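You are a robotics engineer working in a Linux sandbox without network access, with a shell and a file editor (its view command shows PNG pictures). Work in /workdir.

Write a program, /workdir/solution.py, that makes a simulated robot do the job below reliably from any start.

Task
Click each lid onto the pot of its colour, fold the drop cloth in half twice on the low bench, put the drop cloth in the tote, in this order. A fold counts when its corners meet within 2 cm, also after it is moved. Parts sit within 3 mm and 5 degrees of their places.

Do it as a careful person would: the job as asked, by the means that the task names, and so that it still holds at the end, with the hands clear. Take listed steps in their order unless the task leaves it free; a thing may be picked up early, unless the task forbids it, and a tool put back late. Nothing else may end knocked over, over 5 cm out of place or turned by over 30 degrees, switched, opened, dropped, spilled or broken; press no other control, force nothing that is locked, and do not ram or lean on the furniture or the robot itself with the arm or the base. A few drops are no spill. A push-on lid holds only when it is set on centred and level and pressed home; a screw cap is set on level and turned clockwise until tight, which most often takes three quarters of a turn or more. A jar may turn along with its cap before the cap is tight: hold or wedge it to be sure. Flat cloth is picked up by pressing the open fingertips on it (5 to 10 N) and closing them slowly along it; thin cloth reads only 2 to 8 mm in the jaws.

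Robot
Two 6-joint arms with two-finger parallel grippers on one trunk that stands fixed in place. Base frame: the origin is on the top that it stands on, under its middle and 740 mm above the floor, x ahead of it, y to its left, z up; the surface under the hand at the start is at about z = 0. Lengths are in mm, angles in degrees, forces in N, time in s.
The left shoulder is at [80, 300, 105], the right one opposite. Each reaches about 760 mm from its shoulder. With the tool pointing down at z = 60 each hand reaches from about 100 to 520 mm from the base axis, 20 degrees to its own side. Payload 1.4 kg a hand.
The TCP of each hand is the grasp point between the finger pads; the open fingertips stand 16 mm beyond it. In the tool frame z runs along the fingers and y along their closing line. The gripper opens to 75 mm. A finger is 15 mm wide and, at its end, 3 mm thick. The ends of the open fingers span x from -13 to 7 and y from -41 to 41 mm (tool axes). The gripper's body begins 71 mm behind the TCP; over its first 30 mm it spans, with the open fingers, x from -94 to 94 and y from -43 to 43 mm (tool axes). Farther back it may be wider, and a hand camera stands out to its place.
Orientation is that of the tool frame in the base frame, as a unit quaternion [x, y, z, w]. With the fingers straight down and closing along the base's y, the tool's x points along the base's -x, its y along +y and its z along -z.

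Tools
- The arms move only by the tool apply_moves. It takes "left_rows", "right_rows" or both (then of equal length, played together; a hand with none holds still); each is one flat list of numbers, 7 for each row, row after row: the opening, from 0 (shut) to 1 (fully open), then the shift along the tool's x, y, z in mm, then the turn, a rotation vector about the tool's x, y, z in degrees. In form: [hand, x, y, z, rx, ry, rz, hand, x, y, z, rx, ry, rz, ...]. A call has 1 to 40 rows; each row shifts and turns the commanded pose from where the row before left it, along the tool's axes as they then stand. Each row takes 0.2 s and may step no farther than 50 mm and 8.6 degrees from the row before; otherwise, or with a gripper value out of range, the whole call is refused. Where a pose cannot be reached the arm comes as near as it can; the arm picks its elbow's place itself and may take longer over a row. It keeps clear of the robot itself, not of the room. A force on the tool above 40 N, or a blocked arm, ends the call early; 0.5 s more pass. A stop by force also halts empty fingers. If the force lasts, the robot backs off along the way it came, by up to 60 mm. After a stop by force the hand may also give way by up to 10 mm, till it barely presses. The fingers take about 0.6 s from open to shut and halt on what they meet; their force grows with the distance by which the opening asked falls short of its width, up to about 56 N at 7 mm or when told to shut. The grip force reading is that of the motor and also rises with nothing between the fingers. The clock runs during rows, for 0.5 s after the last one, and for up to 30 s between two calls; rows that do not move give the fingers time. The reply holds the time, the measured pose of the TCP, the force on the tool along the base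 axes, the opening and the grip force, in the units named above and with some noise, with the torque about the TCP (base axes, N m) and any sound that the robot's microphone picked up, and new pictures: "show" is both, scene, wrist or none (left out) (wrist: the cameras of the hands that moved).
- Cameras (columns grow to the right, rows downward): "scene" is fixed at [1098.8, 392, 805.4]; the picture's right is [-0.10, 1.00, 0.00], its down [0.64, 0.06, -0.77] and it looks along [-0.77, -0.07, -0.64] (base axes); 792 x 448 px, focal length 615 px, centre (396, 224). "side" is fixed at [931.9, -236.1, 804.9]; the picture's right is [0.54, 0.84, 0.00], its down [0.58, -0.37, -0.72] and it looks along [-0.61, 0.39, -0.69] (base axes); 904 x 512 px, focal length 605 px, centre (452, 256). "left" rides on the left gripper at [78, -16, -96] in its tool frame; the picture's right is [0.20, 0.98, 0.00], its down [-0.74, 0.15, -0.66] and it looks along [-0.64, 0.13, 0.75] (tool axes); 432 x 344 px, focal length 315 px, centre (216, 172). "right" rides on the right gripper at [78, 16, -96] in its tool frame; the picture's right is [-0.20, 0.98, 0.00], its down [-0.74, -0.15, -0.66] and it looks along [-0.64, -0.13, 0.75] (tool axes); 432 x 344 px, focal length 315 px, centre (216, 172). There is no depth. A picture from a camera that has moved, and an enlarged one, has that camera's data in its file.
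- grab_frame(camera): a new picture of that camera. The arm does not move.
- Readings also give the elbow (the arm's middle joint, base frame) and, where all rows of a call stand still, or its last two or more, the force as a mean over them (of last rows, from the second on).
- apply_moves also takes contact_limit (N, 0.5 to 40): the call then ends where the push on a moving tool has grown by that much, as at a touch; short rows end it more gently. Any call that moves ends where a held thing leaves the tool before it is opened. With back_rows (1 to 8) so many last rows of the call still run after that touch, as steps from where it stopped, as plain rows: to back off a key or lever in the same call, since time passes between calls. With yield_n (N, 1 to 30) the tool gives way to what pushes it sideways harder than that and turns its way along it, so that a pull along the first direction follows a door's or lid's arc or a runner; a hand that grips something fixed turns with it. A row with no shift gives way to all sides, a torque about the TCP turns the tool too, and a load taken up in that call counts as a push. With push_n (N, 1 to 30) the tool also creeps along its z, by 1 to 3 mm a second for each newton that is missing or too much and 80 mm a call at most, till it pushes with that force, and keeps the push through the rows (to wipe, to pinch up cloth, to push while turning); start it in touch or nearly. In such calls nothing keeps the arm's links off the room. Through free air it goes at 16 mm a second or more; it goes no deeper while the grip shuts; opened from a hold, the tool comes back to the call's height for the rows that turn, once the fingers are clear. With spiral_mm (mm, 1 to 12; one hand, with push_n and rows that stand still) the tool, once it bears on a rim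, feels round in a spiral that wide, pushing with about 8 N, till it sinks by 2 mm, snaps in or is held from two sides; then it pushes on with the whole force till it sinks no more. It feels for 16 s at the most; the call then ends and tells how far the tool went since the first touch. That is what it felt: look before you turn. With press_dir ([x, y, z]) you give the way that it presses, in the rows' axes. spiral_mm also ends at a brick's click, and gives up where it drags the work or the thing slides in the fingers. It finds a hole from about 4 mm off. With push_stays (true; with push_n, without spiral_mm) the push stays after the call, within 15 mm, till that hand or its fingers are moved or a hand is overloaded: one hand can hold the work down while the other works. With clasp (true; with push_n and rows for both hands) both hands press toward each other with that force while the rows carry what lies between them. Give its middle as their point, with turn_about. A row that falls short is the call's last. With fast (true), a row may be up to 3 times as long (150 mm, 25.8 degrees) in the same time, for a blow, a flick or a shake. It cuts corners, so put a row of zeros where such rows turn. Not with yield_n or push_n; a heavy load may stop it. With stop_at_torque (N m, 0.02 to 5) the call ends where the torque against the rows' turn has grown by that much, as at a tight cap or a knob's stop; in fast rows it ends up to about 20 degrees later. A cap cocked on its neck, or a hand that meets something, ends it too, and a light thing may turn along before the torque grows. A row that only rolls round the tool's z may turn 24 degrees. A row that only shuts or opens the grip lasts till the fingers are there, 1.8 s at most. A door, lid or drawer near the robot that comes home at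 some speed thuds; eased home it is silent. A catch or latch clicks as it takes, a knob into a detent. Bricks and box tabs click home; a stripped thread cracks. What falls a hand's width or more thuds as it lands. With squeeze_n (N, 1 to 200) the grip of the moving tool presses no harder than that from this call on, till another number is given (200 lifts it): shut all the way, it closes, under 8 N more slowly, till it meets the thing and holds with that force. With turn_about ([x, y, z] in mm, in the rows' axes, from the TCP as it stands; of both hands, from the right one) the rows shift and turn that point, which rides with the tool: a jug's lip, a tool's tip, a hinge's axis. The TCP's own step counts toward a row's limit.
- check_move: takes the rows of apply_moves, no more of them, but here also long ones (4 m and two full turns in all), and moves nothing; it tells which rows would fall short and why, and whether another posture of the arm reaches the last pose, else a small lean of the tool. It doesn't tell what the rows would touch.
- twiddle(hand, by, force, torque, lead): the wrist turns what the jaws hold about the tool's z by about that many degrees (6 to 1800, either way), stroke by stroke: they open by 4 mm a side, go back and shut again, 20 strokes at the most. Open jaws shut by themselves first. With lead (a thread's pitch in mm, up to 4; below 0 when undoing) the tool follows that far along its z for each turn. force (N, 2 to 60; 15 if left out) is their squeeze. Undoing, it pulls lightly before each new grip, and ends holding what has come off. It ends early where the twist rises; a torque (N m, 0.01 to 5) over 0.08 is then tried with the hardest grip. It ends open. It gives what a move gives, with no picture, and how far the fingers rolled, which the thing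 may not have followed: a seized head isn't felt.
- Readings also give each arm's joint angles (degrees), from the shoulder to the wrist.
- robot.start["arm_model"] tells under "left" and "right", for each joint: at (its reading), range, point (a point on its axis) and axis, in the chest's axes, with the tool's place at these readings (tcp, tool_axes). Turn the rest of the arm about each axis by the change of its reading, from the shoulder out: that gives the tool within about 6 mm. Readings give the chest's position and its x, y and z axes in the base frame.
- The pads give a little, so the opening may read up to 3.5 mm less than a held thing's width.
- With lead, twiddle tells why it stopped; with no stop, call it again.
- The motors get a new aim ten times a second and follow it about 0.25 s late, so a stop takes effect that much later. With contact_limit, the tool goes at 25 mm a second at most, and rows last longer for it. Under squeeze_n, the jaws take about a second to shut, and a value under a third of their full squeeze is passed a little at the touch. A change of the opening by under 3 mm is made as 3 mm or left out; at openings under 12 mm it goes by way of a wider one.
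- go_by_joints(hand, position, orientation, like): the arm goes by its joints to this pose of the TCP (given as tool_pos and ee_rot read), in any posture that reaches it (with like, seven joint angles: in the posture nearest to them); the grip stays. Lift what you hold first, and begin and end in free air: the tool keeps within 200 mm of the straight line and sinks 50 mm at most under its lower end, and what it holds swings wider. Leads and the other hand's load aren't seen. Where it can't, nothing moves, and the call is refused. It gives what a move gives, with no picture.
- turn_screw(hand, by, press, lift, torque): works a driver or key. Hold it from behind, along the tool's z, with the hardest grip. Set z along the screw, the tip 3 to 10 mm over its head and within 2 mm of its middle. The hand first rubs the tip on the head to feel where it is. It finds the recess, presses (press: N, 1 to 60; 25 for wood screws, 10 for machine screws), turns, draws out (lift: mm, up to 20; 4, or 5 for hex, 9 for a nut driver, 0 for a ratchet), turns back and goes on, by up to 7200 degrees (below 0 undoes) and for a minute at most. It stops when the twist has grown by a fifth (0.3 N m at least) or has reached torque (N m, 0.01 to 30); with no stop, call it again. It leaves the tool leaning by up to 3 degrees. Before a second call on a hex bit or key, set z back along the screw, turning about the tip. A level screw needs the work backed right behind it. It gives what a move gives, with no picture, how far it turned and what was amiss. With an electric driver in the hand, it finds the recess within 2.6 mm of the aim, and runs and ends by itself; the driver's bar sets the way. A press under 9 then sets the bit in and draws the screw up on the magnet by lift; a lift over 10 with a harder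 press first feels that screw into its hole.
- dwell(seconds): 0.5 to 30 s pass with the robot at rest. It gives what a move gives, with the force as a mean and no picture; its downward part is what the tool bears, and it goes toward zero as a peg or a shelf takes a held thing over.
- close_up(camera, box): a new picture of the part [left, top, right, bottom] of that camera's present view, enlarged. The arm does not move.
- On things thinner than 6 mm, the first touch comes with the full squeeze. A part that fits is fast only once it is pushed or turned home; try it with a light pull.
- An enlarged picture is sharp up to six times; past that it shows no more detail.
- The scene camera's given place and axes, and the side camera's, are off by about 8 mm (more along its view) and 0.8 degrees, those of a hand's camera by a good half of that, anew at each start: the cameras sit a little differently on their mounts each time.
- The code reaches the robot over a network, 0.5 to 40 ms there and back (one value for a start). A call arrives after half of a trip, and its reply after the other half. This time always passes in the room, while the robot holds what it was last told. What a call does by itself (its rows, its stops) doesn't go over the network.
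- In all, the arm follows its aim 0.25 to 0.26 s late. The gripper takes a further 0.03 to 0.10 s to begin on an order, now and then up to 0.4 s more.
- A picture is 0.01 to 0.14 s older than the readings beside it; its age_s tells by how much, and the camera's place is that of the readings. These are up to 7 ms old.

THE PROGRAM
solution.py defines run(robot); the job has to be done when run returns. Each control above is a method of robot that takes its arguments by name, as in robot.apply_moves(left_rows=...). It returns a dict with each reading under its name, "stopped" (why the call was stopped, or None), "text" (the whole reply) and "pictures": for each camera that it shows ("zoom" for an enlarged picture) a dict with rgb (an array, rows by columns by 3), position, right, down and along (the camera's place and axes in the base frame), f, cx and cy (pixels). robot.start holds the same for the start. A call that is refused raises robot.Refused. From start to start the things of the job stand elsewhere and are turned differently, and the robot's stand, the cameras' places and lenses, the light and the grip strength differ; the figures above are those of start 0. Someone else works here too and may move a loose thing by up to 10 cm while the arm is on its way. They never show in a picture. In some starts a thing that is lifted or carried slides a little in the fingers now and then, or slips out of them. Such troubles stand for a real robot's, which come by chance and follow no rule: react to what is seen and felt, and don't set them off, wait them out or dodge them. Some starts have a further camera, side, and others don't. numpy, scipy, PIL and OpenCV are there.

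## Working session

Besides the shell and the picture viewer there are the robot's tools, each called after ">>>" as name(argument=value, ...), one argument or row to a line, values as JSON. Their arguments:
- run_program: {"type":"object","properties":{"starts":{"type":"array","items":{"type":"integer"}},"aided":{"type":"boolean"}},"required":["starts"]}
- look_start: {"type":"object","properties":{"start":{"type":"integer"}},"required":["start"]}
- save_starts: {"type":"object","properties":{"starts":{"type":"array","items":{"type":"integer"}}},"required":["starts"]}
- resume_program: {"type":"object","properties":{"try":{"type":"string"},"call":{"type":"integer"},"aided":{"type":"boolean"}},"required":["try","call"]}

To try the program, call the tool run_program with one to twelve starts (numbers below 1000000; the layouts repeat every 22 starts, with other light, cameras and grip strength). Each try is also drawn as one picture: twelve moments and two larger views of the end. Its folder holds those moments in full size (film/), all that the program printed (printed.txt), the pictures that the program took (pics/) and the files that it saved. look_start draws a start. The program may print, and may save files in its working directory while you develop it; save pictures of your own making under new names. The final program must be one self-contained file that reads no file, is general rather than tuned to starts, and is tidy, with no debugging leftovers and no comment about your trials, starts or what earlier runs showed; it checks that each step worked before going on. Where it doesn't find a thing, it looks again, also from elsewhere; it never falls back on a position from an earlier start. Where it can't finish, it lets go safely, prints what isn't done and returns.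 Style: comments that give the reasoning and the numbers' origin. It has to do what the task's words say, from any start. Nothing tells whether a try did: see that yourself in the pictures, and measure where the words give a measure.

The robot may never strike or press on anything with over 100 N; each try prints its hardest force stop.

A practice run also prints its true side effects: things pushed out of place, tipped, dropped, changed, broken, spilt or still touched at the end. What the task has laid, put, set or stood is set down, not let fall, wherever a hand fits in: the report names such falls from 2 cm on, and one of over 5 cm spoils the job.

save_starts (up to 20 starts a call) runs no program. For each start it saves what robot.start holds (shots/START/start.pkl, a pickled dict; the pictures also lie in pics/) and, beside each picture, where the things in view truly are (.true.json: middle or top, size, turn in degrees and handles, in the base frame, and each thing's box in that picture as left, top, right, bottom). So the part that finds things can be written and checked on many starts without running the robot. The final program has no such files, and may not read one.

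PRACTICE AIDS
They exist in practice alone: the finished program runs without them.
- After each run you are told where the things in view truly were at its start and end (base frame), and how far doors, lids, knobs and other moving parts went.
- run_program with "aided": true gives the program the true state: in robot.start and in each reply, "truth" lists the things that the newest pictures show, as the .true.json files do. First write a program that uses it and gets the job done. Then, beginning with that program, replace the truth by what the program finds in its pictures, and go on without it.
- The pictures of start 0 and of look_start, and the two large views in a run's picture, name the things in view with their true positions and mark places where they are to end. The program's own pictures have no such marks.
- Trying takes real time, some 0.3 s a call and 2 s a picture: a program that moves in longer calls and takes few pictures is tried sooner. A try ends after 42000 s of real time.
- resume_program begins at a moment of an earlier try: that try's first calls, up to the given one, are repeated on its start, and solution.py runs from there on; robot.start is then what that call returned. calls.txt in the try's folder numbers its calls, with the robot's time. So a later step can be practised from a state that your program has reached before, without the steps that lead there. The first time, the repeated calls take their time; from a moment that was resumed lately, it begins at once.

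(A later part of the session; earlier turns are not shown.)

View /workdir/view/a.png

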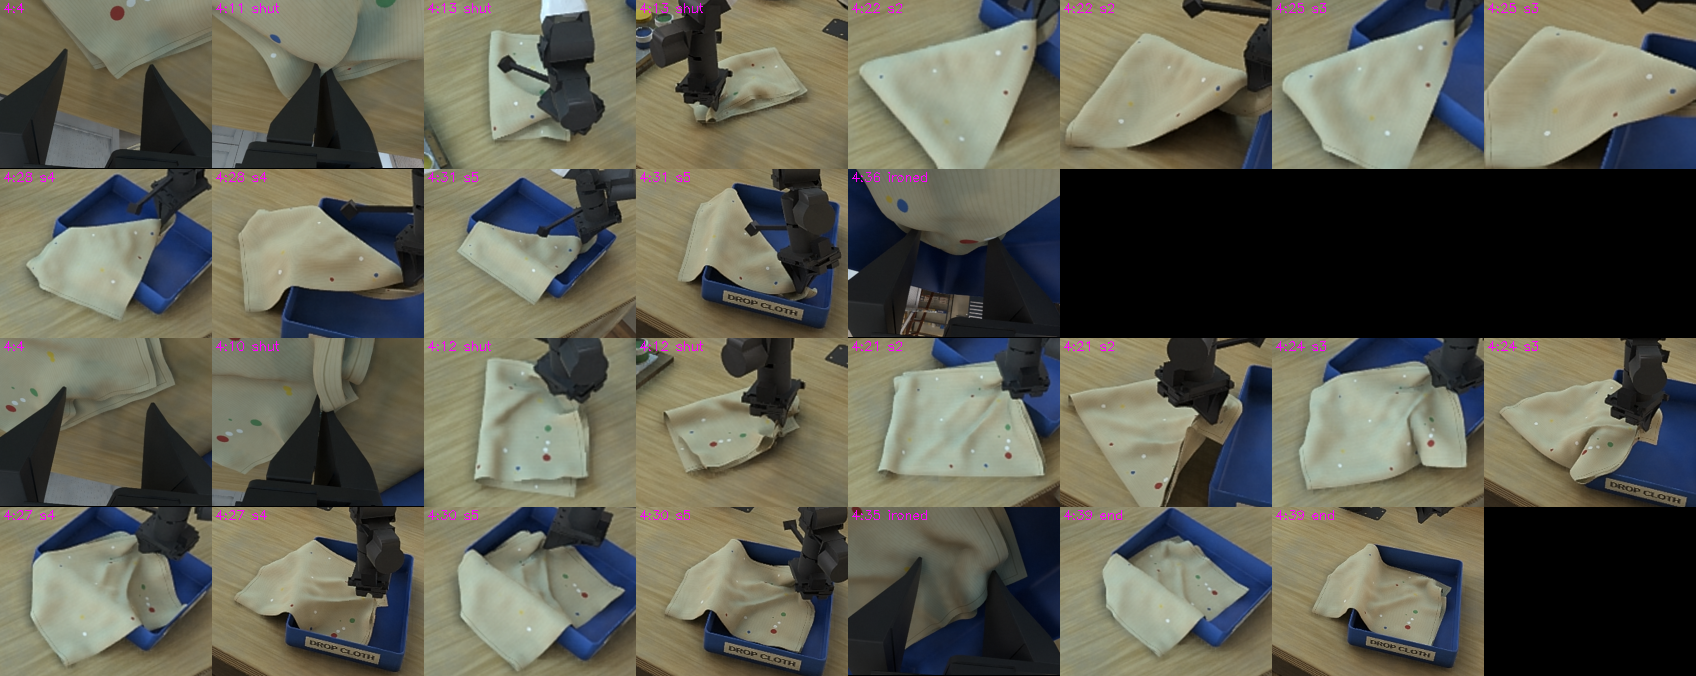

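```bash
cd /workdir; wc -l src/*.py; cat src/j_stow.py; cat exp/lab_drag.py
```

```text
   312 src/a_core.py
   271 src/b_motion.py
   382 src/c_sight.py
   383 src/d_survey.py
   248 src/e_lids.py
   213 src/f_hands.py
   216 src/g_chart.py
   494 src/h_spread.py
   390 src/i_fold.py
    45 src/j_stow.py
  2954 total


# ----------------------------------------------------------------------------
# Stowing: only one arm reaches into the tote. Hung by a corner the cloth would rumple, so
# the hand drags it over the rim.
# ----------------------------------------------------------------------------

# The fingertips' way in the tote's axes: along its length, toward its far wall, and up. The last
# leg swings the cloth round, till its long side lies along the tote's.
STOW_WAY = np.array([(-75, -140, 88), (-45, -30, 88), (20, 55, 60), (115, 80, 20)])


class Stower(Folder):
    def stow(self, lower, depth):
        """Of the open corner and the one across from it, the one that points at the tote leads."""
        arm = min(self.arms, key=lambda arm: norm(arm.base - self.tote.place))
        frame, width = self.frame_of(lower)
        corner, ahead = lower[self.near], frame(0, width) - frame(0)
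        if along(corner.inward) @ (self.tote.place - corner.place) > 0:
            corner, ahead = Corner(frame(-depth), corner.inward + np.pi), -ahead
        axes = self.tote.axes.T * np.sign([[self.tote.axes[:, 0] @ ahead],
                                           [self.tote.axes[:, 1] @ (self.tote.place - corner.place)], [1]])
        stops = at_height(self.tote.place, 0) + STOW_WAY @ axes
        self.among(self.drapes(50), lambda: self.park(corner.place[None], [self.other(arm)]))
        corner = self.take_stack(arm, corner, scoop(22), spread=20, both_ways=True)
        see(self, 'scooped')
        stops = np.vstack([arm.tip - 25 * along(corner.inward) + 25 * UP, stops])
        # The hand turns along with the cloth, which trails about 170 mm behind it.
        tail, tip, postures = arm.tip + 170 * along(corner.inward), arm.tip, [arm.q]
        for stop in stops:
            for tip in np.linspace(tip, stop, 10):
                tail = tip + 170 * unit(at_height(tail - tip, 0))
            postures.append(self.upright(arm, tip, heading(tail - tip) + arm.hold.yaw, postures[-1]))
            note('stop', tip, heading(tail - tip) / DEG, postures[-1] / DEG)
        for k in range(1, len(postures)):
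            path = through(postures[k - 1:k + 1], 12)
            note('clear', self.clearance(arm, path, touch=30).min())
            self.follow({arm: path}, 90, rest=1)
            see(self, 'stow %d' % k)
        keep(self, self.hand_shot(arm), 'in')
        self.lift_off([arm])
        keep(self, self.hand_shot(arm), 'off')
        self.carry({arm: [at_height(arm.tip, 130)]})
        self.among(self.drapes(50), lambda: self.park(self.tote.place[None], [arm]))
        see(self, 'stowed')
def spread(m):
    c=truth_corners(m);d=c[:,None]-c;return 'MAX %.0f xy %.0f'%(norm(d).max(),norm(d[...,:2]).max())
def drag(m,arm,stops,yaws=None,speed=90):
    tail,tip=arm.tip+170*along(yaw_of(arm.pose[1])-arm.hold.yaw),arm.tip
    for k,stop in enumerate(stops):
        for tip in np.linspace(tip,stop,10): tail=tip+170*unit(at_height(tail-tip,0))
        yaw=heading(tail-tip)+arm.hold.yaw if yaws is None else yaws[k]*DEG
        q=m.upright(arm,tip,yaw,arm.q);path=through([arm.q,q],12)
        m.follow({arm:path},speed,rest=1);see(m,'s%d'%k);note(spread(m),'tip',tip,'yaw %.0f want %.0f'%(yaw_of(arm.pose[1])/DEG,wrap(yaw)/DEG),'clear %.0f'%m.clearance(arm,path,touch=30).min())
def finish(m,arm):
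    m.lift_off([arm]);m.follow({arm:joint_line(arm.q,m.upright(arm,at_height(arm.tip,130),yaw_of(arm.pose[1]),arm.q))})
    m.among(m.drapes(50),lambda:m.park(m.tote.place[None],[arm]));see(m,'end');note(spread(m))
def setup(robot,run='062_start4'):
    m=load(robot,run,Stower,'twice');m.take(robot.start)
    frame,width=m.frame_of(m.lower);note(frame.origin,frame.yaw/DEG,width,frame.side)
    u=m.tote.axes[:,0]*np.sign(m.tote.axes[0,0]);v=np.cross(UP,u)
    m.among(m.drapes(50),lambda:m.park(frame(0)[None],[m.right]))
    return m,frame,width,lambda p,q,z:at_height(m.tote.place,z)+p*u+q*v
def wide(m,a,c,inset,opening,yaw=0,force=8,tilt=0):
    p=Pinch(inset,opening,inset,yaw*DEG,tilt*DEG);tool,chart=m.approach(a,c,p,spread=10,both_ways=True)
    tool=from_rotvec(np.cross(along(c.inward),UP)*p.tilt)@tool
    m.squeeze_on(a,p.place(c)+3*UP,tool,force);a.hold=Hold(a,c,p);keep(m,m.hand_shot(a),'shut');see(m,'shut');note(spread(m),'o',a.opening)
def iron(m,a,shift,opening=70,force=5):
    m.dip(a,a.tip[2]-6);rest=a.aim;m.bear(a,-force*UP,rest)
    step=np.r_[np.linalg.solve(a.jacobian(a.q,a.tip)[:,:3],shift),0,0,0];t=np.linspace(0,1,9)[1:]
    m.send({a:a.aim+t[:,None]*step},{a:t*opening/JAW});m.bear(a,0*UP,rest+step,2);a.hold=None
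    keep(m,m.hand_shot(a),'ironed');note(spread(m))
    m.follow({a:a.inverse(*pose_line(a.pose,(a.pose[0]+80*UP,a.pose[1]),12))},80)
    m.among(m.drapes(50),lambda:m.park(m.tote.place[None],[a]));see(m,'end');note(spread(m))
```

```bash
cd /workdir; cat src/i_fold.py
```

```text
# ----------------------------------------------------------------------------
# Folding: the cloth hangs by one edge, its lower half is dragged onto the bench,
# and the hands come back over it to the lower edge.
# ----------------------------------------------------------------------------

HALF_LONG = LONG / 2 - 4  # the bend takes up a little
# A hanging edge digs in and rolls under, unless it is dragged for about 100 mm while it barely
# bears on the bench. The hands' way for that: ahead of where the edge comes to lie, and up from
# where it just touches.
DRAG_WAY = ((-85, 8), (115, -52))
# For the second fold the hands lift the far side and so drag the near one toward them, to about
# this far from where the far side lay. There the far hand reaches it.
DRAGGED = 190.0


def fit_edge(charts, frame, width):
    """The frame near this one whose open edge and sides part cloth from wood best, or None."""
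    ahead, across, skew = grid(np.arange(-100, 171, 5), np.arange(-70, 71, 5), np.arange(-32, 33, 2) * DEG)
    frames = Frames(frame(ahead, width / 2 + across), frame.yaw + skew, frame.side)
    frames.origin = frames(0, -width / 2)
    if not charts:
        return None
    # 1 is cloth, -1 wood, 0 unseen.
    evidence = np.clip(sum(2 * chart.cloth - chart.seen for chart in charts), -1, 1)
    pairs = [((7, at), (-7, at)) for at in np.linspace(10, width - 10, 20)]
    pairs += [((at, side + way), (at, side - way)) for at in np.linspace(10, 100, 7)
              for side, way in ((0, 7), (width, -7))]
    fits = sum(np.maximum(np.minimum(charts[0].at(evidence, frames(*inner)),
                                     -charts[0].at(evidence, frames(*outer))), 0) for inner, outer in pairs)
    fits -= np.abs(across) / 60  # with no side in view, the cloth is where it was meant to be
    near = fits > fits.max() - 1
    note('fit', fits.max(), near.sum(), frames.origin[near].mean(0), frames.origin[near].std(0), frames.yaw[near].mean() / DEG)
    if fits.max() < 8:
        return None
    return Frames(frames.origin[near].mean(0), frames.yaw[near].mean(), frame.side)


class Folder(Spreader):
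    # A frame's origin is the far hand's corner of an edge; the rest of the cloth lies ahead.

    def inward(self, arm, frame):
        """The bisector of the edge's corner on this arm's side."""
        return frame.yaw + (1 if arm is self.far else -1) * frame.side * np.pi / 4

    def corner_of(self, arm, frame, width):
        return Corner(frame(0, width * (arm is self.near)), self.inward(arm, frame))

    def frame_of(self, corners):
        """The frame whose edge runs between these two corners, and that edge's length."""
        far, near, side = corners[self.far].place, corners[self.near].place, self.near.side
        return Frames(at_height(far, 0), heading(near - far) - side * np.pi / 2, side), norm(near - far)

    def side_of(self, frame):
        """The frame of the far side of the cloth that is folded once."""
        return Frames(frame(HALF_LONG), frame.yaw + frame.side * np.pi / 2, frame.side)

    def fence(self, arm, frame, span):
        """The way from this hand to the other one on an edge."""
        return frame(0, span if arm is self.far else -span) - frame(0)

    def strain_at_corner(self, arm, frames, width, pinch, **options):
        corner = self.corner_of(arm, frames, width)
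        return self.strain_at_bench(arm, pinch.place(corner), corner.inward + pinch.yaw, spread=15,
                                    opening=pinch.opening, alone=True, **options)[0]

    def strain_at_edge(self, frames):
        return sum(self.strain_at_corner(arm, frames, SHORT, nip(1, frames.side), both_ways=True,
                                         fence=self.fence(arm, frames, SHORT - 20)) for arm in self.arms)

    def strain_at_end(self, frames):
        """At the end of the second fold the far arm is stretched and its wrist wound up, and the
        near arm is cramped."""
        side = self.side_of(frames)
        far, near = ((side(DRAGGED - 17, across) - arm.base)[..., :2]
                     for arm, across in ((self.far, 17), (self.near, HALF_LONG - 17)))
        roll = np.abs(wrap(heading(far) - frames.yaw + frames.side * np.pi / 4)) / DEG
        return (shortfall(-norm(far), -600, -700) / 8 + shortfall(norm(near), 260, 195) / 8
                + shortfall(-roll, -100, -150) / 4)

    def strain_of_both_folds(self, frames):
        side = self.side_of(frames)
        return self.strain_at_edge(frames) + self.strain_at_end(frames) + sum(
            self.strain_at_corner(arm, side, HALF_LONG, nip(2, -side.side)) for arm in self.arms)

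    def plan_fold(self):
        """The frame in which the cloth's lower edge is to lie."""
        def lying(f):
            rooms = [np.min([self.room(f(ahead, across)) for across in np.linspace(0, SHORT, 4)], 0)
                     for ahead in (DRAG_WAY[0][0], -10, LONG / 4, LONG / 2)]
            return ((shortfall(rooms[0], 30, -5) + sum(shortfall(room, 50, 25) for room in rooms[1:])) / 5
                    + self.strain_at_end(f))

        def holding(f):
            return sum(self.strain_aloft(arm, f(ahead, across, up))
                       for arm, across in ((self.far, 22), (self.near, SHORT - 22))
                       for ahead, up in ((DRAG_WAY[0][0], LONG - 20), (0.54 * LONG, 0.45 * LONG)))

        def folding(f):
            return sum(self.strain_of_both_folds(Frames(f(ahead), f.yaw, f.side))
                       for ahead in (-10, 15)) / 2 - self.strain_at_end(f)

        return cheapest(self.frames(np.arange(-45, 46, 5), 10), lying, holding, folding)

    def carry_edge(self, frame, width, span, stops, sags=(0, 0), **options):
        """Takes the held edge through these places (ahead, up); each hand lower by its sag."""
        ways = {arm: [frame(ahead, (width + side * span) / 2, up - sag) for ahead, up in stops]
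                for arm, side, sag in zip((self.far, self.near), (-1, 1), sags)}
        self.carry(ways, **options)

    def look_back(self, arm, frame, width):
        """The hand turns about its fingertips till its camera sees the lower edge."""
        yaw, lean, swing = grid(np.arange(60, 151, 10), np.arange(-30, 46, 10), np.arange(-45, 46, 10))
        inward = np.sign(self.inward(arm, frame) - frame.yaw)
        tools = tool_axes(frame.yaw + inward * yaw * DEG, lean * DEG, swing * DEG)
        q, mount = arm.for_tip(arm.tip, tools), self.mounts[arm]
        edge = frame(*grid(np.array([-40, 20, 80]), np.linspace(-30, width + 30, 9)))
        seen = (edge - arm.tip) @ tools @ mount.tool.T + mount.tcp + mount.tool @ TIP
        # The shut fingers hide a wedge below their tips.
        across, down = np.moveaxis(mount.pixel(seen) - mount.pixel(mount.tcp + mount.tool @ TIP), -1, 0)
        share = (mount.shows(seen, 8) & (np.abs(across) > 0.6 * down + 15)).mean(1)
        cost = (30 * (1 - share) + yaw / 30 + np.hypot(lean, swing) / 20
                + shortfall(arm.room_in_joints(q) / DEG, 12, 5)
                + shortfall(self.gap_between(arm, q), 40, 20) / 4)
        best = cost.argmin()
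        note('look back', arm.name, cost[best], share[best], yaw[best], lean[best], swing[best])
        if np.isfinite(cost[best]) and share[best] > 0.15:
            _, axes = pose_line(arm.pose, (arm.pose[0], tools[best]))
            path = arm.for_tip(arm.tip, axes)
            self.follow({arm: path if arm.room_in_joints(path).min() > 0 else joint_line(arm.q, q[best])})
            return self.hand_shot(arm)
        return None

    def lay_lower_half(self, frame, width, span, hang, sags, wishes):
        """Gives the frame in which the lower edge has come to lie, if it shows."""
        (back, high), (ahead, low) = DRAG_WAY
        self.carry_edge(frame, width, span, [(back, hang + 30)], sags, wishes=wishes, speed=180,
                        rest=2, ease=GENTLY)
        see(self, 'hang')
        self.carry_edge(frame, width, span, [(back + 3, hang + high), (ahead, hang + low),
                                             (0.55 * hang, 0.5 * hang)], sags, speed=130)
        shots = [self.look_back(arm, frame, width) for arm in (self.far, self.near)]
        charts = [self.chart(shot, frame(50, width / 2), width / 2 + 130, 2.5) for shot in shots if shot]
        see(self, 'half')
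        return fit_edge(charts, frame, width)

    def take_stack(self, arm, corner, pinch, **options):
        """Pinches all the layers at a corner that lies about there. Gives the corner as seen."""
        for _ in range(4):
            tool, chart = self.approach(arm, corner, pinch, **options)
            seen = chart.stack(corner, 40)
            if not seen:
                self.set_jaws({arm: JAW})
                shot = self.look_at(arm, corner.place, corner.inward, self.drapes(50))
                corner = shot and self.chart(shot, corner.place, 170).stack(corner, 105) or corner
            elif norm(seen.place - corner.place) > 25:
                corner = seen
            elif self.close_on(arm, seen, pinch, tool):
                keep(self, self.hand_shot(arm), 'shut')
                return seen
        raise Trouble("a corner of the cloth is not to be had")

    def find_lower_corners(self, frame, width, span):
        """The hands creep back toward the lower edge till their cameras have its corners."""
        found = {}
        for ahead, up in ((60, 38), (35, 25), (15, 25)):
            self.carry_edge(frame, width, span, [(ahead, up)], speed=80)
            for arm in self.arms:
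                expected = self.corner_of(arm, frame, width)
                chart = self.chart(self.hand_shot(arm), expected.place, 90, 0.75)
                corners = [c for c in chart.corners(expected.place, 55, expected.inward, 24 * DEG)
                           if c.square and c.flat]
                note('lower', arm.name, expected.place, corners)
                if corners:
                    found[arm] = corners[0]
            if len(found) == 2:
                break
        return found

    def span_of(self, width):
        """The hands' distance when they hold an edge of this width."""
        return width - sum(arm.hold.inset[0] for arm in self.arms)

    def double_over(self, frame, width, sags, strain):
        """Brings the held edge over the lower one. Gives that one's corners, if they lie flat
        and where the strain of what follows is low. sags: how much lower each hand must go."""
        arms, span, hang = (self.far, self.near), self.span_of(width), LONG - 11
        wishes = {arm: self.plan_touch(arm, frame(25, (width + side * span) / 2),
                                       self.inward(arm, frame) + arm.hold.yaw, alone=True,
                                       fence=self.fence(arm, frame, span))
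                  for arm, side in zip(arms, (-1, 1))}
        aimed, lower, least = frame, {}, strain(frame)[0]
        for attempt in range(7):
            if self.near.tip[2] < 300:
                self.carry_edge(aimed, width, span - 15, [(60, 120), (130, 0.75 * hang), (20, hang + 30)],
                                wishes=wishes, speed=180)
            laid = self.lay_lower_half(aimed, width, span, hang, sags, wishes)
            if not laid:
                continue
            if max(norm(laid(0, at) - frame(0, at)) for at in (0, width)) < 50 + 10 * attempt:
                # Held cloth hangs straight down, so the hands must stay lower than they are
                # ahead, or the bend rolls too far.
                self.carry_edge(laid, width, span, [(0.5 * hang, 0.43 * hang), (0.3 * hang, 0.22 * hang)],
                                speed=130)
                lower = self.find_lower_corners(laid, width, span)
                if len(lower) == 2:
                    laid = self.frame_of(lower)[0]
                    note('strain', strain(laid)[0], 'planned', least)
                    if strain(laid)[0] < least + 10 * (1 + attempt):
                        return lower
            # A side that hangs short touches late, and so lands too far ahead.
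            ahead, across = np.transpose([frame.measure(laid(0, at)) - [0, at] for at in (0, width)])
            note('laid', ahead, across, 'sags', sags)
            sags = np.clip(sags + 0.75 * ahead, -20, 85)
            aimed = Frames(aimed(0, -across.mean()), frame.yaw, frame.side)
        # A hold that is twisted after all folds its side of the cloth over.
        for arm in arms:
            arm.hold.fit &= arm in lower
        return None

    def change_ends(self, lower):
        """The hands put their worn holds down and nip the lower corners. Gives their distance."""
        frame, width = self.frame_of(lower)
        self.carry_edge(frame, width, self.span_of(width), [(130, 80), (145, 30)], speed=130)
        self.let_go(self.arms)
        see(self, 'put')
        taken = {arm: self.take_stack(arm, lower[arm], nip(1, frame.side), spread=15, both_ways=True,
                                      fence=self.fence(arm, frame, width - 20))
                 for arm in (self.far, self.near)}
        see(self, 'nipped')
        return self.frame_of(taken)[1]

    def set_down_on(self, lower):
        """Lets the held corners go onto these."""
        tips = {arm: c.place + turn(2, c.inward) @ arm.hold.inset + 7 * UP for arm, c in lower.items()}
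        self.carry({arm: [tip + 6 * UP, tip + 2 * UP] for arm, tip in tips.items()}, speed=50, rest=1)
        for arm, tip in tips.items():
            self.settle(arm, tip, 2, 3)
            note('placed', arm.name, arm.tip - tip, 'yaw off', wrap(yaw_of(arm.pose[1]) - lower[arm].inward - arm.hold.yaw) / DEG)
            keep(self, self.hand_shot(arm))
        see(self, 'placed')
        self.let_go(self.arms, 45)
        see(self, 'folded')
        for arm, corner in lower.items():
            top = self.chart(self.hand_shot(arm), corner.place, 100, 0.75).top_corner(corner)
            note('gap', arm.name, 'top at', top, 'lower', corner.place)
        self.carry({arm: [at_height(arm.tip, 110)] for arm in self.arms})

    def fold_once(self):
        frame = self.plan_fold()
        for _ in range(3):
            self.take_short_edge()
            save(self, 'short')
            lower = self.fold_held(frame)
            if lower:
                return lower
        raise Trouble("the cloth's lower edge does not lie flat")

    def fold_held(self, frame):
        # Cloth leaves a raised hand upward and loops over, which takes up some 30 mm.
        lower = self.double_over(frame, SHORT, np.full(2, 30.0), self.strain_at_edge)
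        if lower:
            width = self.change_ends(lower)
            self.width = width
            save(self, 'nipped')
            lower = self.double_over(frame, width, np.full(2, 30.0), self.strain_of_both_folds)
        if lower:
            self.set_down_on(lower)
            self.lower = lower
            save(self, 'once')
        return lower

    # -- the second fold ------------------------------------------------------

    def upright(self, arm, tip, yaw, last, beside=None, fence=None):
        """The posture for the fingertips at this place and about this yaw that tilts the hand
        least, and keeps off the other arm's posture or behind a fence."""
        off, tilt, way = grid(np.arange(-45, 46, 15), np.arange(0, 61, 6), np.arange(0, 360, 20))
        tools = (from_rotvec(np.cross(along(way * DEG), UP) * tilt[:, None] * DEG)
                 @ tool_axes(yaw + off * DEG))
        q = arm.for_tip(tip, tools)
        cost = (np.abs(off) / 5 + tilt / 8 + shortfall(arm.room_in_joints(q) / DEG, 14, 5) / 2
                + np.nan_to_num(norm(q - last)) / (30 * DEG))
        if fence is not None:
            cost += shortfall(norm(fence) - self.bulge(arm, tools, fence, 10), 90, 40) / 8
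        good = np.isfinite(cost)
        q, cost = q[good], cost[good]
        if good.any():
            cost += shortfall(self.clearance(arm, q, 30, touch=30), 20, 5) / 3
            if beside is not None:
                cost += shortfall(self.gap_between(arm, q, beside), 35, 5) / 3
        if not np.isfinite(cost).any():
            raise Trouble(f"the {arm.name} hand finds no room over the cloth")
        return q[cost.argmin()]

    def turn_over(self, side, stops, speed=100):
        """Takes the held side through its stops: the far and the near hand's places, and how much
        of the turn is done. A nip stays untwisted if its hand makes a quarter turn on the way."""
        far, near = self.far, self.near
        postures = {arm: [arm.q] for arm in (far, near)}
        for far_tip, near_tip, turned in stops:
            yaws = {arm: self.inward(arm, side) + 2 * turned * (side.yaw - self.inward(arm, side))
                    - side.side * np.pi / 2 for arm in postures}
            postures[far].append(self.upright(far, far_tip, yaws[far], postures[far][-1],
                                              fence=near_tip - far_tip))
            postures[near].append(self.upright(near, near_tip, yaws[near], postures[near][-1],
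                                               beside=postures[far][-1]))
        paths = {arm: through(postures[arm], 10) for arm in postures}
        note('turn', stops[-1], 'gap', self.gap_between(far, paths[far], paths[near]).min(), [np.arccos(-a.forward(paths[a][9::10])[1][:, 2, 2]) / DEG for a in paths])
        if not self.follow(paths, speed, rest=1):
            raise Trouble(f"the cloth was not carried through: {self.stop}")

    def turn_side(self, side, width, stops):
        """The same for stops ahead of the side, up and turned, with a little slack."""
        self.turn_over(side, [(side(ahead, 23, up), side(ahead, width - 23, up), turned)
                              for ahead, up, turned in stops])

    def take_side(self, side):
        """Nips the far side's two corners: the open ones first, since the other pinch draws at
        the cloth and could part them."""
        far, near, pinch = self.far, self.near, nip(2, -side.side)
        self.among(self.drapes(50), lambda: self.park(side(0, HALF_LONG)[None], [far]))
        corners = {arm: self.corner_of(arm, side, HALF_LONG) for arm in self.arms}
        corners[near] = self.take_stack(near, corners[near], pinch, spread=15)
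        place = pinch.place(corners[far])
        tool = self.plan_touch(far, place, corners[far].inward + pinch.yaw, spread=15,
                               opening=pinch.opening, alone=True)
        aside = self.upright(near, near.tip + 12 * UP, yaw_of(near.pose[1]), near.q,
                             beside=far.for_tip(place + 20 * UP, tool))
        self.follow({near: joint_line(near.q, aside)}, 80)
        corners[far] = self.take_stack(far, corners[far], pinch, spread=15)
        return corners

    def find_stacks(self, side, width):
        """The hands creep on till their cameras have the lower side's corners."""
        edge, found = Frames(side(DRAGGED), side.yaw + np.pi, -side.side), {}
        for back, up, turned in ((100, 62, 0.85), (70, 38, 1), (50, 28, 1)):
            self.turn_side(Frames(edge.origin, side.yaw, side.side), width, [(-back, up, turned)])
            for arm in self.arms:
                expected = self.corner_of(arm, edge, width)
                seen = self.chart(self.hand_shot(arm), expected.place, 110, 1.0).stack(expected, 45)
                if seen:
                    found[arm] = seen
            if found:
                edge.origin = edge.origin + np.mean([
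                    corner.place - self.corner_of(arm, edge, width).place for arm, corner in found.items()], 0)
            see(self, 'creep')
        return {arm: found.get(arm) or self.corner_of(arm, edge, width) for arm in self.arms}

    def fold_again(self, lower):
        far, near = self.far, self.near
        frame, length = self.frame_of(lower)
        corners = self.take_side(self.side_of(frame))
        side, width = self.frame_of(corners)
        see(self, 'side %d' % width)
        self.turn_side(side, width, [(35, 45, 0), (0, 110, 0.1), (-30, length - 160, 0.25)])
        see(self, 'dragged')
        self.turn_side(side, width, [(DRAGGED - 150, 115, 0.55)])
        return self.end_fold(side, width)

    def end_fold(self, side, width):
        far, near = self.far, self.near
        lower = self.find_stacks(side, width)
        tips = {arm: c.place + arm.hold.inset[0] * along(c.inward) + 11 * UP for arm, c in lower.items()}
        # The open corners matter most, so the far hand gives way if the side is too short.
        apart = tips[far] - tips[near]
        tips[far] = tips[near] + unit(apart) * min(norm(apart), width - 30)
        self.turn_over(side, [(tips[far] + 3 * UP, tips[near] + 3 * UP, 1)], 50)
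        for arm, tip in tips.items():
            self.settle(arm, tip, 2, 3)
            note('placed', arm.name, arm.tip - tip, 'yaw off', wrap(yaw_of(arm.pose[1]) - lower[arm].inward) / DEG, 'level', np.arcsin(arm.pose[1][2, 1]) / DEG)
            keep(self, self.hand_shot(arm), 'placed')
        see(self, 'placed')
        self.lift_off(self.arms)
        for arm in self.arms:
            keep(self, self.hand_shot(arm), 'folded')
        see(self, 'folded')
        self.lower = lower
        save(self, 'twice')
        return lower

    def lift_off(self, arms):
        """Opens the jaws just enough for the cloth to drop out, and draws the hands straight up."""
        self.set_jaws({arm: 20 for arm in arms}, 2)
        for arm in arms:
            arm.hold = None
        self.follow({arm: arm.inverse(*pose_line(arm.pose, (arm.pose[0] + 45 * UP, arm.pose[1]), 12))
                     for arm in arms}, 80)
        self.set_jaws({arm: 45 for arm in arms})
```

```bash
cd /workdir; sed -n 1,330p src/h_spread.py
```

```text
# ----------------------------------------------------------------------------
# Spreading the crumpled cloth: getting the two corners of a short edge in hand
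# ----------------------------------------------------------------------------

LONG, SHORT = 480.0, 330.0  # the cloth's sides
DIAGONAL = np.hypot(LONG, SHORT)
# A hanging corner tucks itself under unless it is dragged from its first touch: the hands go
# 1.6 times as far ahead as they sink. These are the ends of their way: ahead of where the corner
# comes to lie, and up from where it just touches the bench.
FLAP_WAY = ((-100, 32), (125, -108))
GENTLY = (3, 6)  # easing out over a whole swing of the cloth leaves it hanging still
ALOFT = 540.0  # held this high, a long edge hangs clear of the pots
ANY_WAY = {"spread": 45, "both_ways": True}  # how a hand may face where that doesn't matter


class Pinch:
    """A way to pinch a corner. The middle of the open fingertips comes down at inset along its
    bisector; let go, the corner comes to lie at held from them."""

    def __init__(self, inset, opening, held, yaw=0.0, tilt=0.0):
        self.inset, self.opening, self.held, self.yaw, self.tilt = inset, opening, held, yaw, tilt

    def place(self, corner):
        return corner.place + self.inset * along(corner.inward)


def scoop(inset):
    """The fingertips stand on the bench to both sides of the corner. That gets all that lies
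    there and holds well, but leaves a ridge."""
    return Pinch(inset, 2 * inset + 17, inset)


def nip(layers, side):
    """One fingertip stands on the cloth, 32 mm in and higher by its thickness; the other pushes
    the corner up to it. That brings the layers' corners together, and they drop flat again."""
    return Pinch(11.5, 41, 24, side * 90 * DEG, layers * 2 * DEG)


class Hold:
    """How a hand has pinched a corner, relative to the corner's bisector. A pinch cannot turn
    over, so only one of the corner's edges can run to the other hand without a twist. The hold
    is fit if that one is known to be the short edge."""

    def __init__(self, arm, corner, pinch):
        self.neat, self.fit = corner.flat, False
        self.inset = np.array([pinch.held, (arm.tip - corner.place) @ along(corner.inward + np.pi / 2), 0])
        self.yaw = wrap(yaw_of(arm.pose[1]) - corner.inward)
        self.setbacks = 0


class Frames:
    """Places on the bench with a way ahead; across runs from the far arm's side to the near
    arm's. Indexing picks some of them."""

    def __init__(self, origin, yaw, side):
        self.origin, self.yaw, self.side = origin, yaw, side

    def __getitem__(self, index):
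        return Frames(self.origin[index], self.yaw[index], self.side)

    def __call__(self, ahead, across=0.0, up=0.0):
        ahead, across, up = (np.asarray(length)[..., None] for length in (ahead, across, up))
        return (self.origin + ahead * along(self.yaw)
                + across * self.side * along(self.yaw + np.pi / 2) + up * UP)

    def measure(self, place):
        """How far ahead and across a place lies."""
        return ((place - self.origin) @ turn(2, self.yaw))[:2] * [1, self.side]


def cheapest(frames, *stages):
    """The frame with the least sum of three costs. Each stage thins out the field for the
    next, dearer one."""
    total = np.zeros(len(frames.yaw))
    for stage, most in zip(stages, (None, 1000, 1)):
        total = total + stage(frames)
        best = np.argsort(total)[:np.isfinite(total).sum()][:most]
        if not len(best):
            raise Trouble("the arms find no room for the cloth")
        frames, total = frames[best], total[best]
    note('frame', frames.origin[0], frames.yaw[0] / DEG, 'cost', total[0])
    return frames[0]


def outermost(places, way):
    """The tip of a patch of cloth in this direction, taken as a corner."""
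    tip = places[(places @ way).argmax()]
    near = places[norm(places - tip) < 35]
    return Corner(tip, heading(unit(near.mean(0) - tip) - 0.4 * way))


class Spreader(Hands):
    # The cloth is worked on between board and tote. The arm next to that place is called the
    # near one; the far one only just gets there.
    @cached_property
    def middle(self):
        if not self.tote:
            raise Trouble("the tote is not in sight")
        return at_height((self.board + self.tote.place) / 2, 0)

    @cached_property
    def near(self):
        return min(self.arms, key=lambda arm: norm(arm.base - self.middle))

    @property
    def far(self):
        return self.other(self.near)

    def frames(self, yaws, step=20.0):
        x, y, yaw = grid(np.arange(130, 620, step), self.middle[1] + np.arange(-400, 401, step),
                         yaws * DEG)
        return Frames(np.c_[x, y, 0 * x], yaw, self.near.side)

    def chart(self, shot, centre, half=150, step=1.25):
        keep(self, shot)
        return Chart(shot, at_height(centre, 0), half, self.room, step)

    def drapes(self, height):
        return [Layer(height)] + [Drape(arm.tip) for arm in self.arms if arm.hold]

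    # -- taking hold and letting go -------------------------------------------

    def approach(self, arm, corner, pinch, **options):
        """Brings the open fingers over a corner. Gives their attitude and the close view."""
        place = pinch.place(corner)
        tool = self.plan_touch(arm, place, corner.inward + pinch.yaw, opening=pinch.opening, **options)
        self.set_jaws({arm: pinch.opening}, 2)
        self.among(self.drapes(35), lambda: self.travel(arm, arm.for_tip(place + 42 * UP, tool)))
        return tool, self.chart(self.hand_shot(arm), corner.place, 80, 0.75)

    def close_on(self, arm, corner, pinch, tool):
        note('pinch', arm.name, corner, 'yaw', yaw_of(tool) / DEG, 'lean', np.arccos(-tool[2, 2]) / DEG)
        place = pinch.place(corner)
        tool = from_rotvec(np.cross(along(corner.inward), UP) * pinch.tilt) @ tool
        if self.room_for_fingers(place, tool, arm.opening) > 8 and self.squeeze_on(arm, place, tool):
            arm.hold = Hold(arm, corner, pinch)
        else:
            self.let_go([arm])
        return arm.hold is not None

    def take_end(self, arm, end, **options):
        """Pinches an end of the cloth, whatever its shape; after a miss, farther in."""
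        for deeper in (0, 25):
            tool, chart = self.approach(arm, end, scoop(20), **options)
            seen = self.find_end(chart, end.place, end.inward, 30)
            if seen and (seen.flat or not end.flat):
                end = seen
            if deeper:
                end = Corner(end.place + deeper * along(end.inward), end.inward)
            if self.close_on(arm, end, scoop(20), tool):
                return
        raise Trouble("the fingers missed the cloth")

    def try_corner(self, arm, corner, pinch, **options):
        """Pinches a corner if it looks right from close by too. Gives it, or None."""
        try:
            tool, chart = self.approach(arm, corner, pinch, **options)
        except Trouble as trouble:
            note('no approach', corner, trouble)
            return None
        corners = chart.corners(corner.place, 30, corner.inward, 32 * DEG)
        note('close', corners)
        for close in corners[:1]:
            if close.flat or close.square and corner.flat:
                close.hems = np.maximum(close.hems, corner.hems)
                if self.close_on(arm, close, pinch, tool):
                    return close
        return None

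    def take_corner(self, arm, places, wanted=None, inset=20, **options):
        """Looks at these places in turn, and pinches the first flat corner that is wanted, or
        else another."""
        def candidates():
            others = []
            for place in places:
                self.set_jaws({arm: JAW})
                shot = self.look_at(arm, place, heading(place - arm.base), self.drapes(70), 300)
                corners = self.chart(shot, place, 180).corners(place, 160, 0, np.pi) if shot else []
                note('corners', arm.name, place, corners)
                for corner in corners:
                    if corner.likely and (not wanted or wanted(corner)):
                        yield corner
                    elif corner.likely:
                        others.append(corner)
            yield from sorted(others, key=lambda corner: not corner.flat)

        tried = []
        for corner in candidates():
            if all(norm(corner.place - place) > 25 for place in tried):
                tried.append(corner.place)
                taken = self.try_corner(arm, corner, scoop(inset), **(options or ANY_WAY))
                if taken:
                    return taken
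        return None

    def let_go(self, arms, height=110):
        self.set_jaws({arm: 45 for arm in arms})
        for arm in arms:
            arm.hold, arm.dropped = None, arm.tip
        self.carry({arm: [arm.tip + 15 * UP, at_height(arm.tip, max(arm.tip[2] + 20, height))]
                    for arm in arms}, speed=120)

    def put_down(self, arm):
        """Lowers what this hand holds onto free bench, and lets go."""
        other = self.other(arm)
        if not other.hold:
            self.among(self.drapes(100), lambda: self.park(at_height(arm.tip, 0)[None], [other]))
        places = self.frames(np.zeros(1)).origin
        cost = (norm(places - at_height(arm.tip, 0)) / 40
                + shortfall(self.room(places), 60 + arm.tip[2] / 4, 20) / 8)
        for up in (50, min(arm.tip[2], 450)):
            cost += self.strain_aloft(arm, places + up * UP)
        if other.hold:
            cost += shortfall(norm((places - other.tip)[:, :2]), 280, 0) / 10
        for _ in range(3):
            place = places[cost.argmin()]
            cost += 20 * (norm(places - place) < 80)
            if arm.opening < 0.4 or arm.tip[2] < 70 and self.room(arm.tip) > 0:
                break
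            with suppress(Trouble):
                self.carry({arm: [at_height(place, arm.tip[2]), place + 50 * UP]})
        with suppress(Trouble):
            self.let_go([arm])

    def regroup(self):
        """After a setback the better hold, if it is a true corner, gets one more attempt."""
        for arm in self.arms:
            if arm.opening < 0.4:
                arm.hold = None
        holders = [arm for arm in (self.near, self.far) if arm.hold]
        for arm in sorted(holders, key=lambda arm: (arm.hold.fit, arm.hold.neat)):
            arm.hold.setbacks += 1
            if self.other(arm).hold or not arm.hold.neat or arm.hold.setbacks > 2:
                self.put_down(arm)

    # -- the cloth as it lies ---------------------------------------------------

    def find_cloth(self):
        """The places on the bench that the cloth covers."""
        field = square_round(self.middle, 300, 60, 0)
        self.among([Layer(100)], lambda: self.park(field[self.room(field) > 0]))
        shots = self.fixed_shots(box_corners(self.middle + 30 * UP, [300, 400, 30]))
        places = cloth_places([self.chart(shot, self.middle, 440, 3) for shot in shots])
        centre = places.mean(0) if len(places) > 200 else self.middle
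        radial = heading(centre - self.near.base)
        self.set_jaws({self.near: JAW})
        shots += [self.look_at(self.near, centre, radial + off * DEG, [Layer(100)], 460)
                  for off in (-60, 60)]
        return cloth_places([self.chart(shot, centre, 340, 2.5) for shot in shots if shot])

    def take_any_end(self):
        """The near hand takes a flat corner, or else a thin end that sticks out: that is
        likely a single layer close to a corner."""
        arm, places = self.near, self.find_cloth()
        if len(places) < 400:
            raise Trouble("the cloth is not in sight")
        centre, options = places.mean(0), []
        for way in RING[::2]:
            end = outermost(places, way)
            place = end.place + 20 * along(end.inward)
            # Behind the heap an end may be only its top; the end last held has led nowhere.
            cost = ((norm(places - end.place) < 70).sum() / 40 - norm(end.place - centre) / 20
                    + 3 * way @ unit(centre - arm.base) + shortfall(self.room(place), 40, 15)
                    + shortfall(norm(end.place - arm.dropped), 130, 0) / 3
                    + self.strain_at_bench(arm, place, end.inward, opening=60, **ANY_WAY)[0][0] / 4)
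            options.append((cost, end))
        ends = []
        for cost, end in sorted(options, key=lambda option: option[0]):
            if cost < np.inf and all(norm(end.place - other.place) > 110 for other in ends):
                ends.append(end)
        if self.take_corner(arm, [end.place for end in ends[:4]]):
            return
        for end in ends[:3]:
            with suppress(Trouble):
                return self.take_end(arm, self.look_for_end(arm, end, 40) or end, **ANY_WAY)
        raise Trouble("no end of the cloth is to be had")

    def find_end(self, chart, near, inward, reach):
        """The cloth's end that points against this heading: a flat corner, or just its tip."""
        places = cloth_places([chart])
        places = places[norm(places - near) < reach + 35]
        if len(places) * chart.step ** 2 < 300:
            return None
        tip = outermost(places, -along(inward))
        flat = [c for c in chart.corners(tip.place, 100, inward, 96 * DEG) if c.flat]
        return min(flat, key=lambda corner: norm(corner.place - tip.place), default=tip)

    def look_for_end(self, arm, expected, reach):
        """Follows the cloth's end with the camera, till it is in the middle of the view."""
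        self.set_jaws({arm: JAW})
        end, place = None, expected.place
        for _ in range(3):
            shot = self.look_at(arm, place, expected.inward, self.drapes(60), 300)
            end = shot and self.find_end(self.chart(shot, place, 190), place, expected.inward, reach)
            if not end or norm(end.place - place) < 50 or norm(end.place - expected.place) > 150:
                break
            place = end.place
        return end

    # -- the tail: the lowest point of hanging cloth is at or near a corner -----

    def plan_tail(self, holder, taker, length):
        def lying(f):
            return sum(shortfall(self.room(f(ahead)), 80, least) for ahead, least
                       in ((-60, 10), (0, 45), (150, -20))) / 10

        def holding(f):
            return (self.strain_aloft(holder, f(-70, 0, length + 20))
                    + self.strain_aloft(holder, f(240, 0, length - 190))
                    + np.abs(wrap(f.yaw - heading(f(0) - taker.base))) / (15 * DEG)
                    + shortfall(-norm(f(0) - at_height(taker.base, 0)), -480, -580) / 10)

        def taking(f):
            return sum(self.strain_at_bench(taker, f(ahead), f.yaw)[0] for ahead in (-30, 60)) / 2

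        return cheapest(self.frames(np.arange(-90, 91, 15)), lying, holding, taking)

    def take_tail(self, holder):
        """Hangs the cloth from one hand and drags its tail onto the bench for the other. Gives
        about how much cloth is between them."""
        taker = self.other(holder)
        length = DIAGONAL - 40 if holder.hold.neat else 480 if holder.opening < 3.3 else 380
        for _ in range(3):
            frame = self.plan_tail(holder, taker, length)
            self.among(self.drapes(100), lambda: self.park(frame(0)[None], [taker]))
            self.carry({holder: [holder.tip + 50 * UP, frame(-70, 0, min(length + 100, 570))]}, speed=220)
            self.shake(np.cross(UP, unit(at_height(holder.tip - holder.base, 0))))
            self.carry({holder: [frame(-70, 0, length + 20)]}, rest=8)
```

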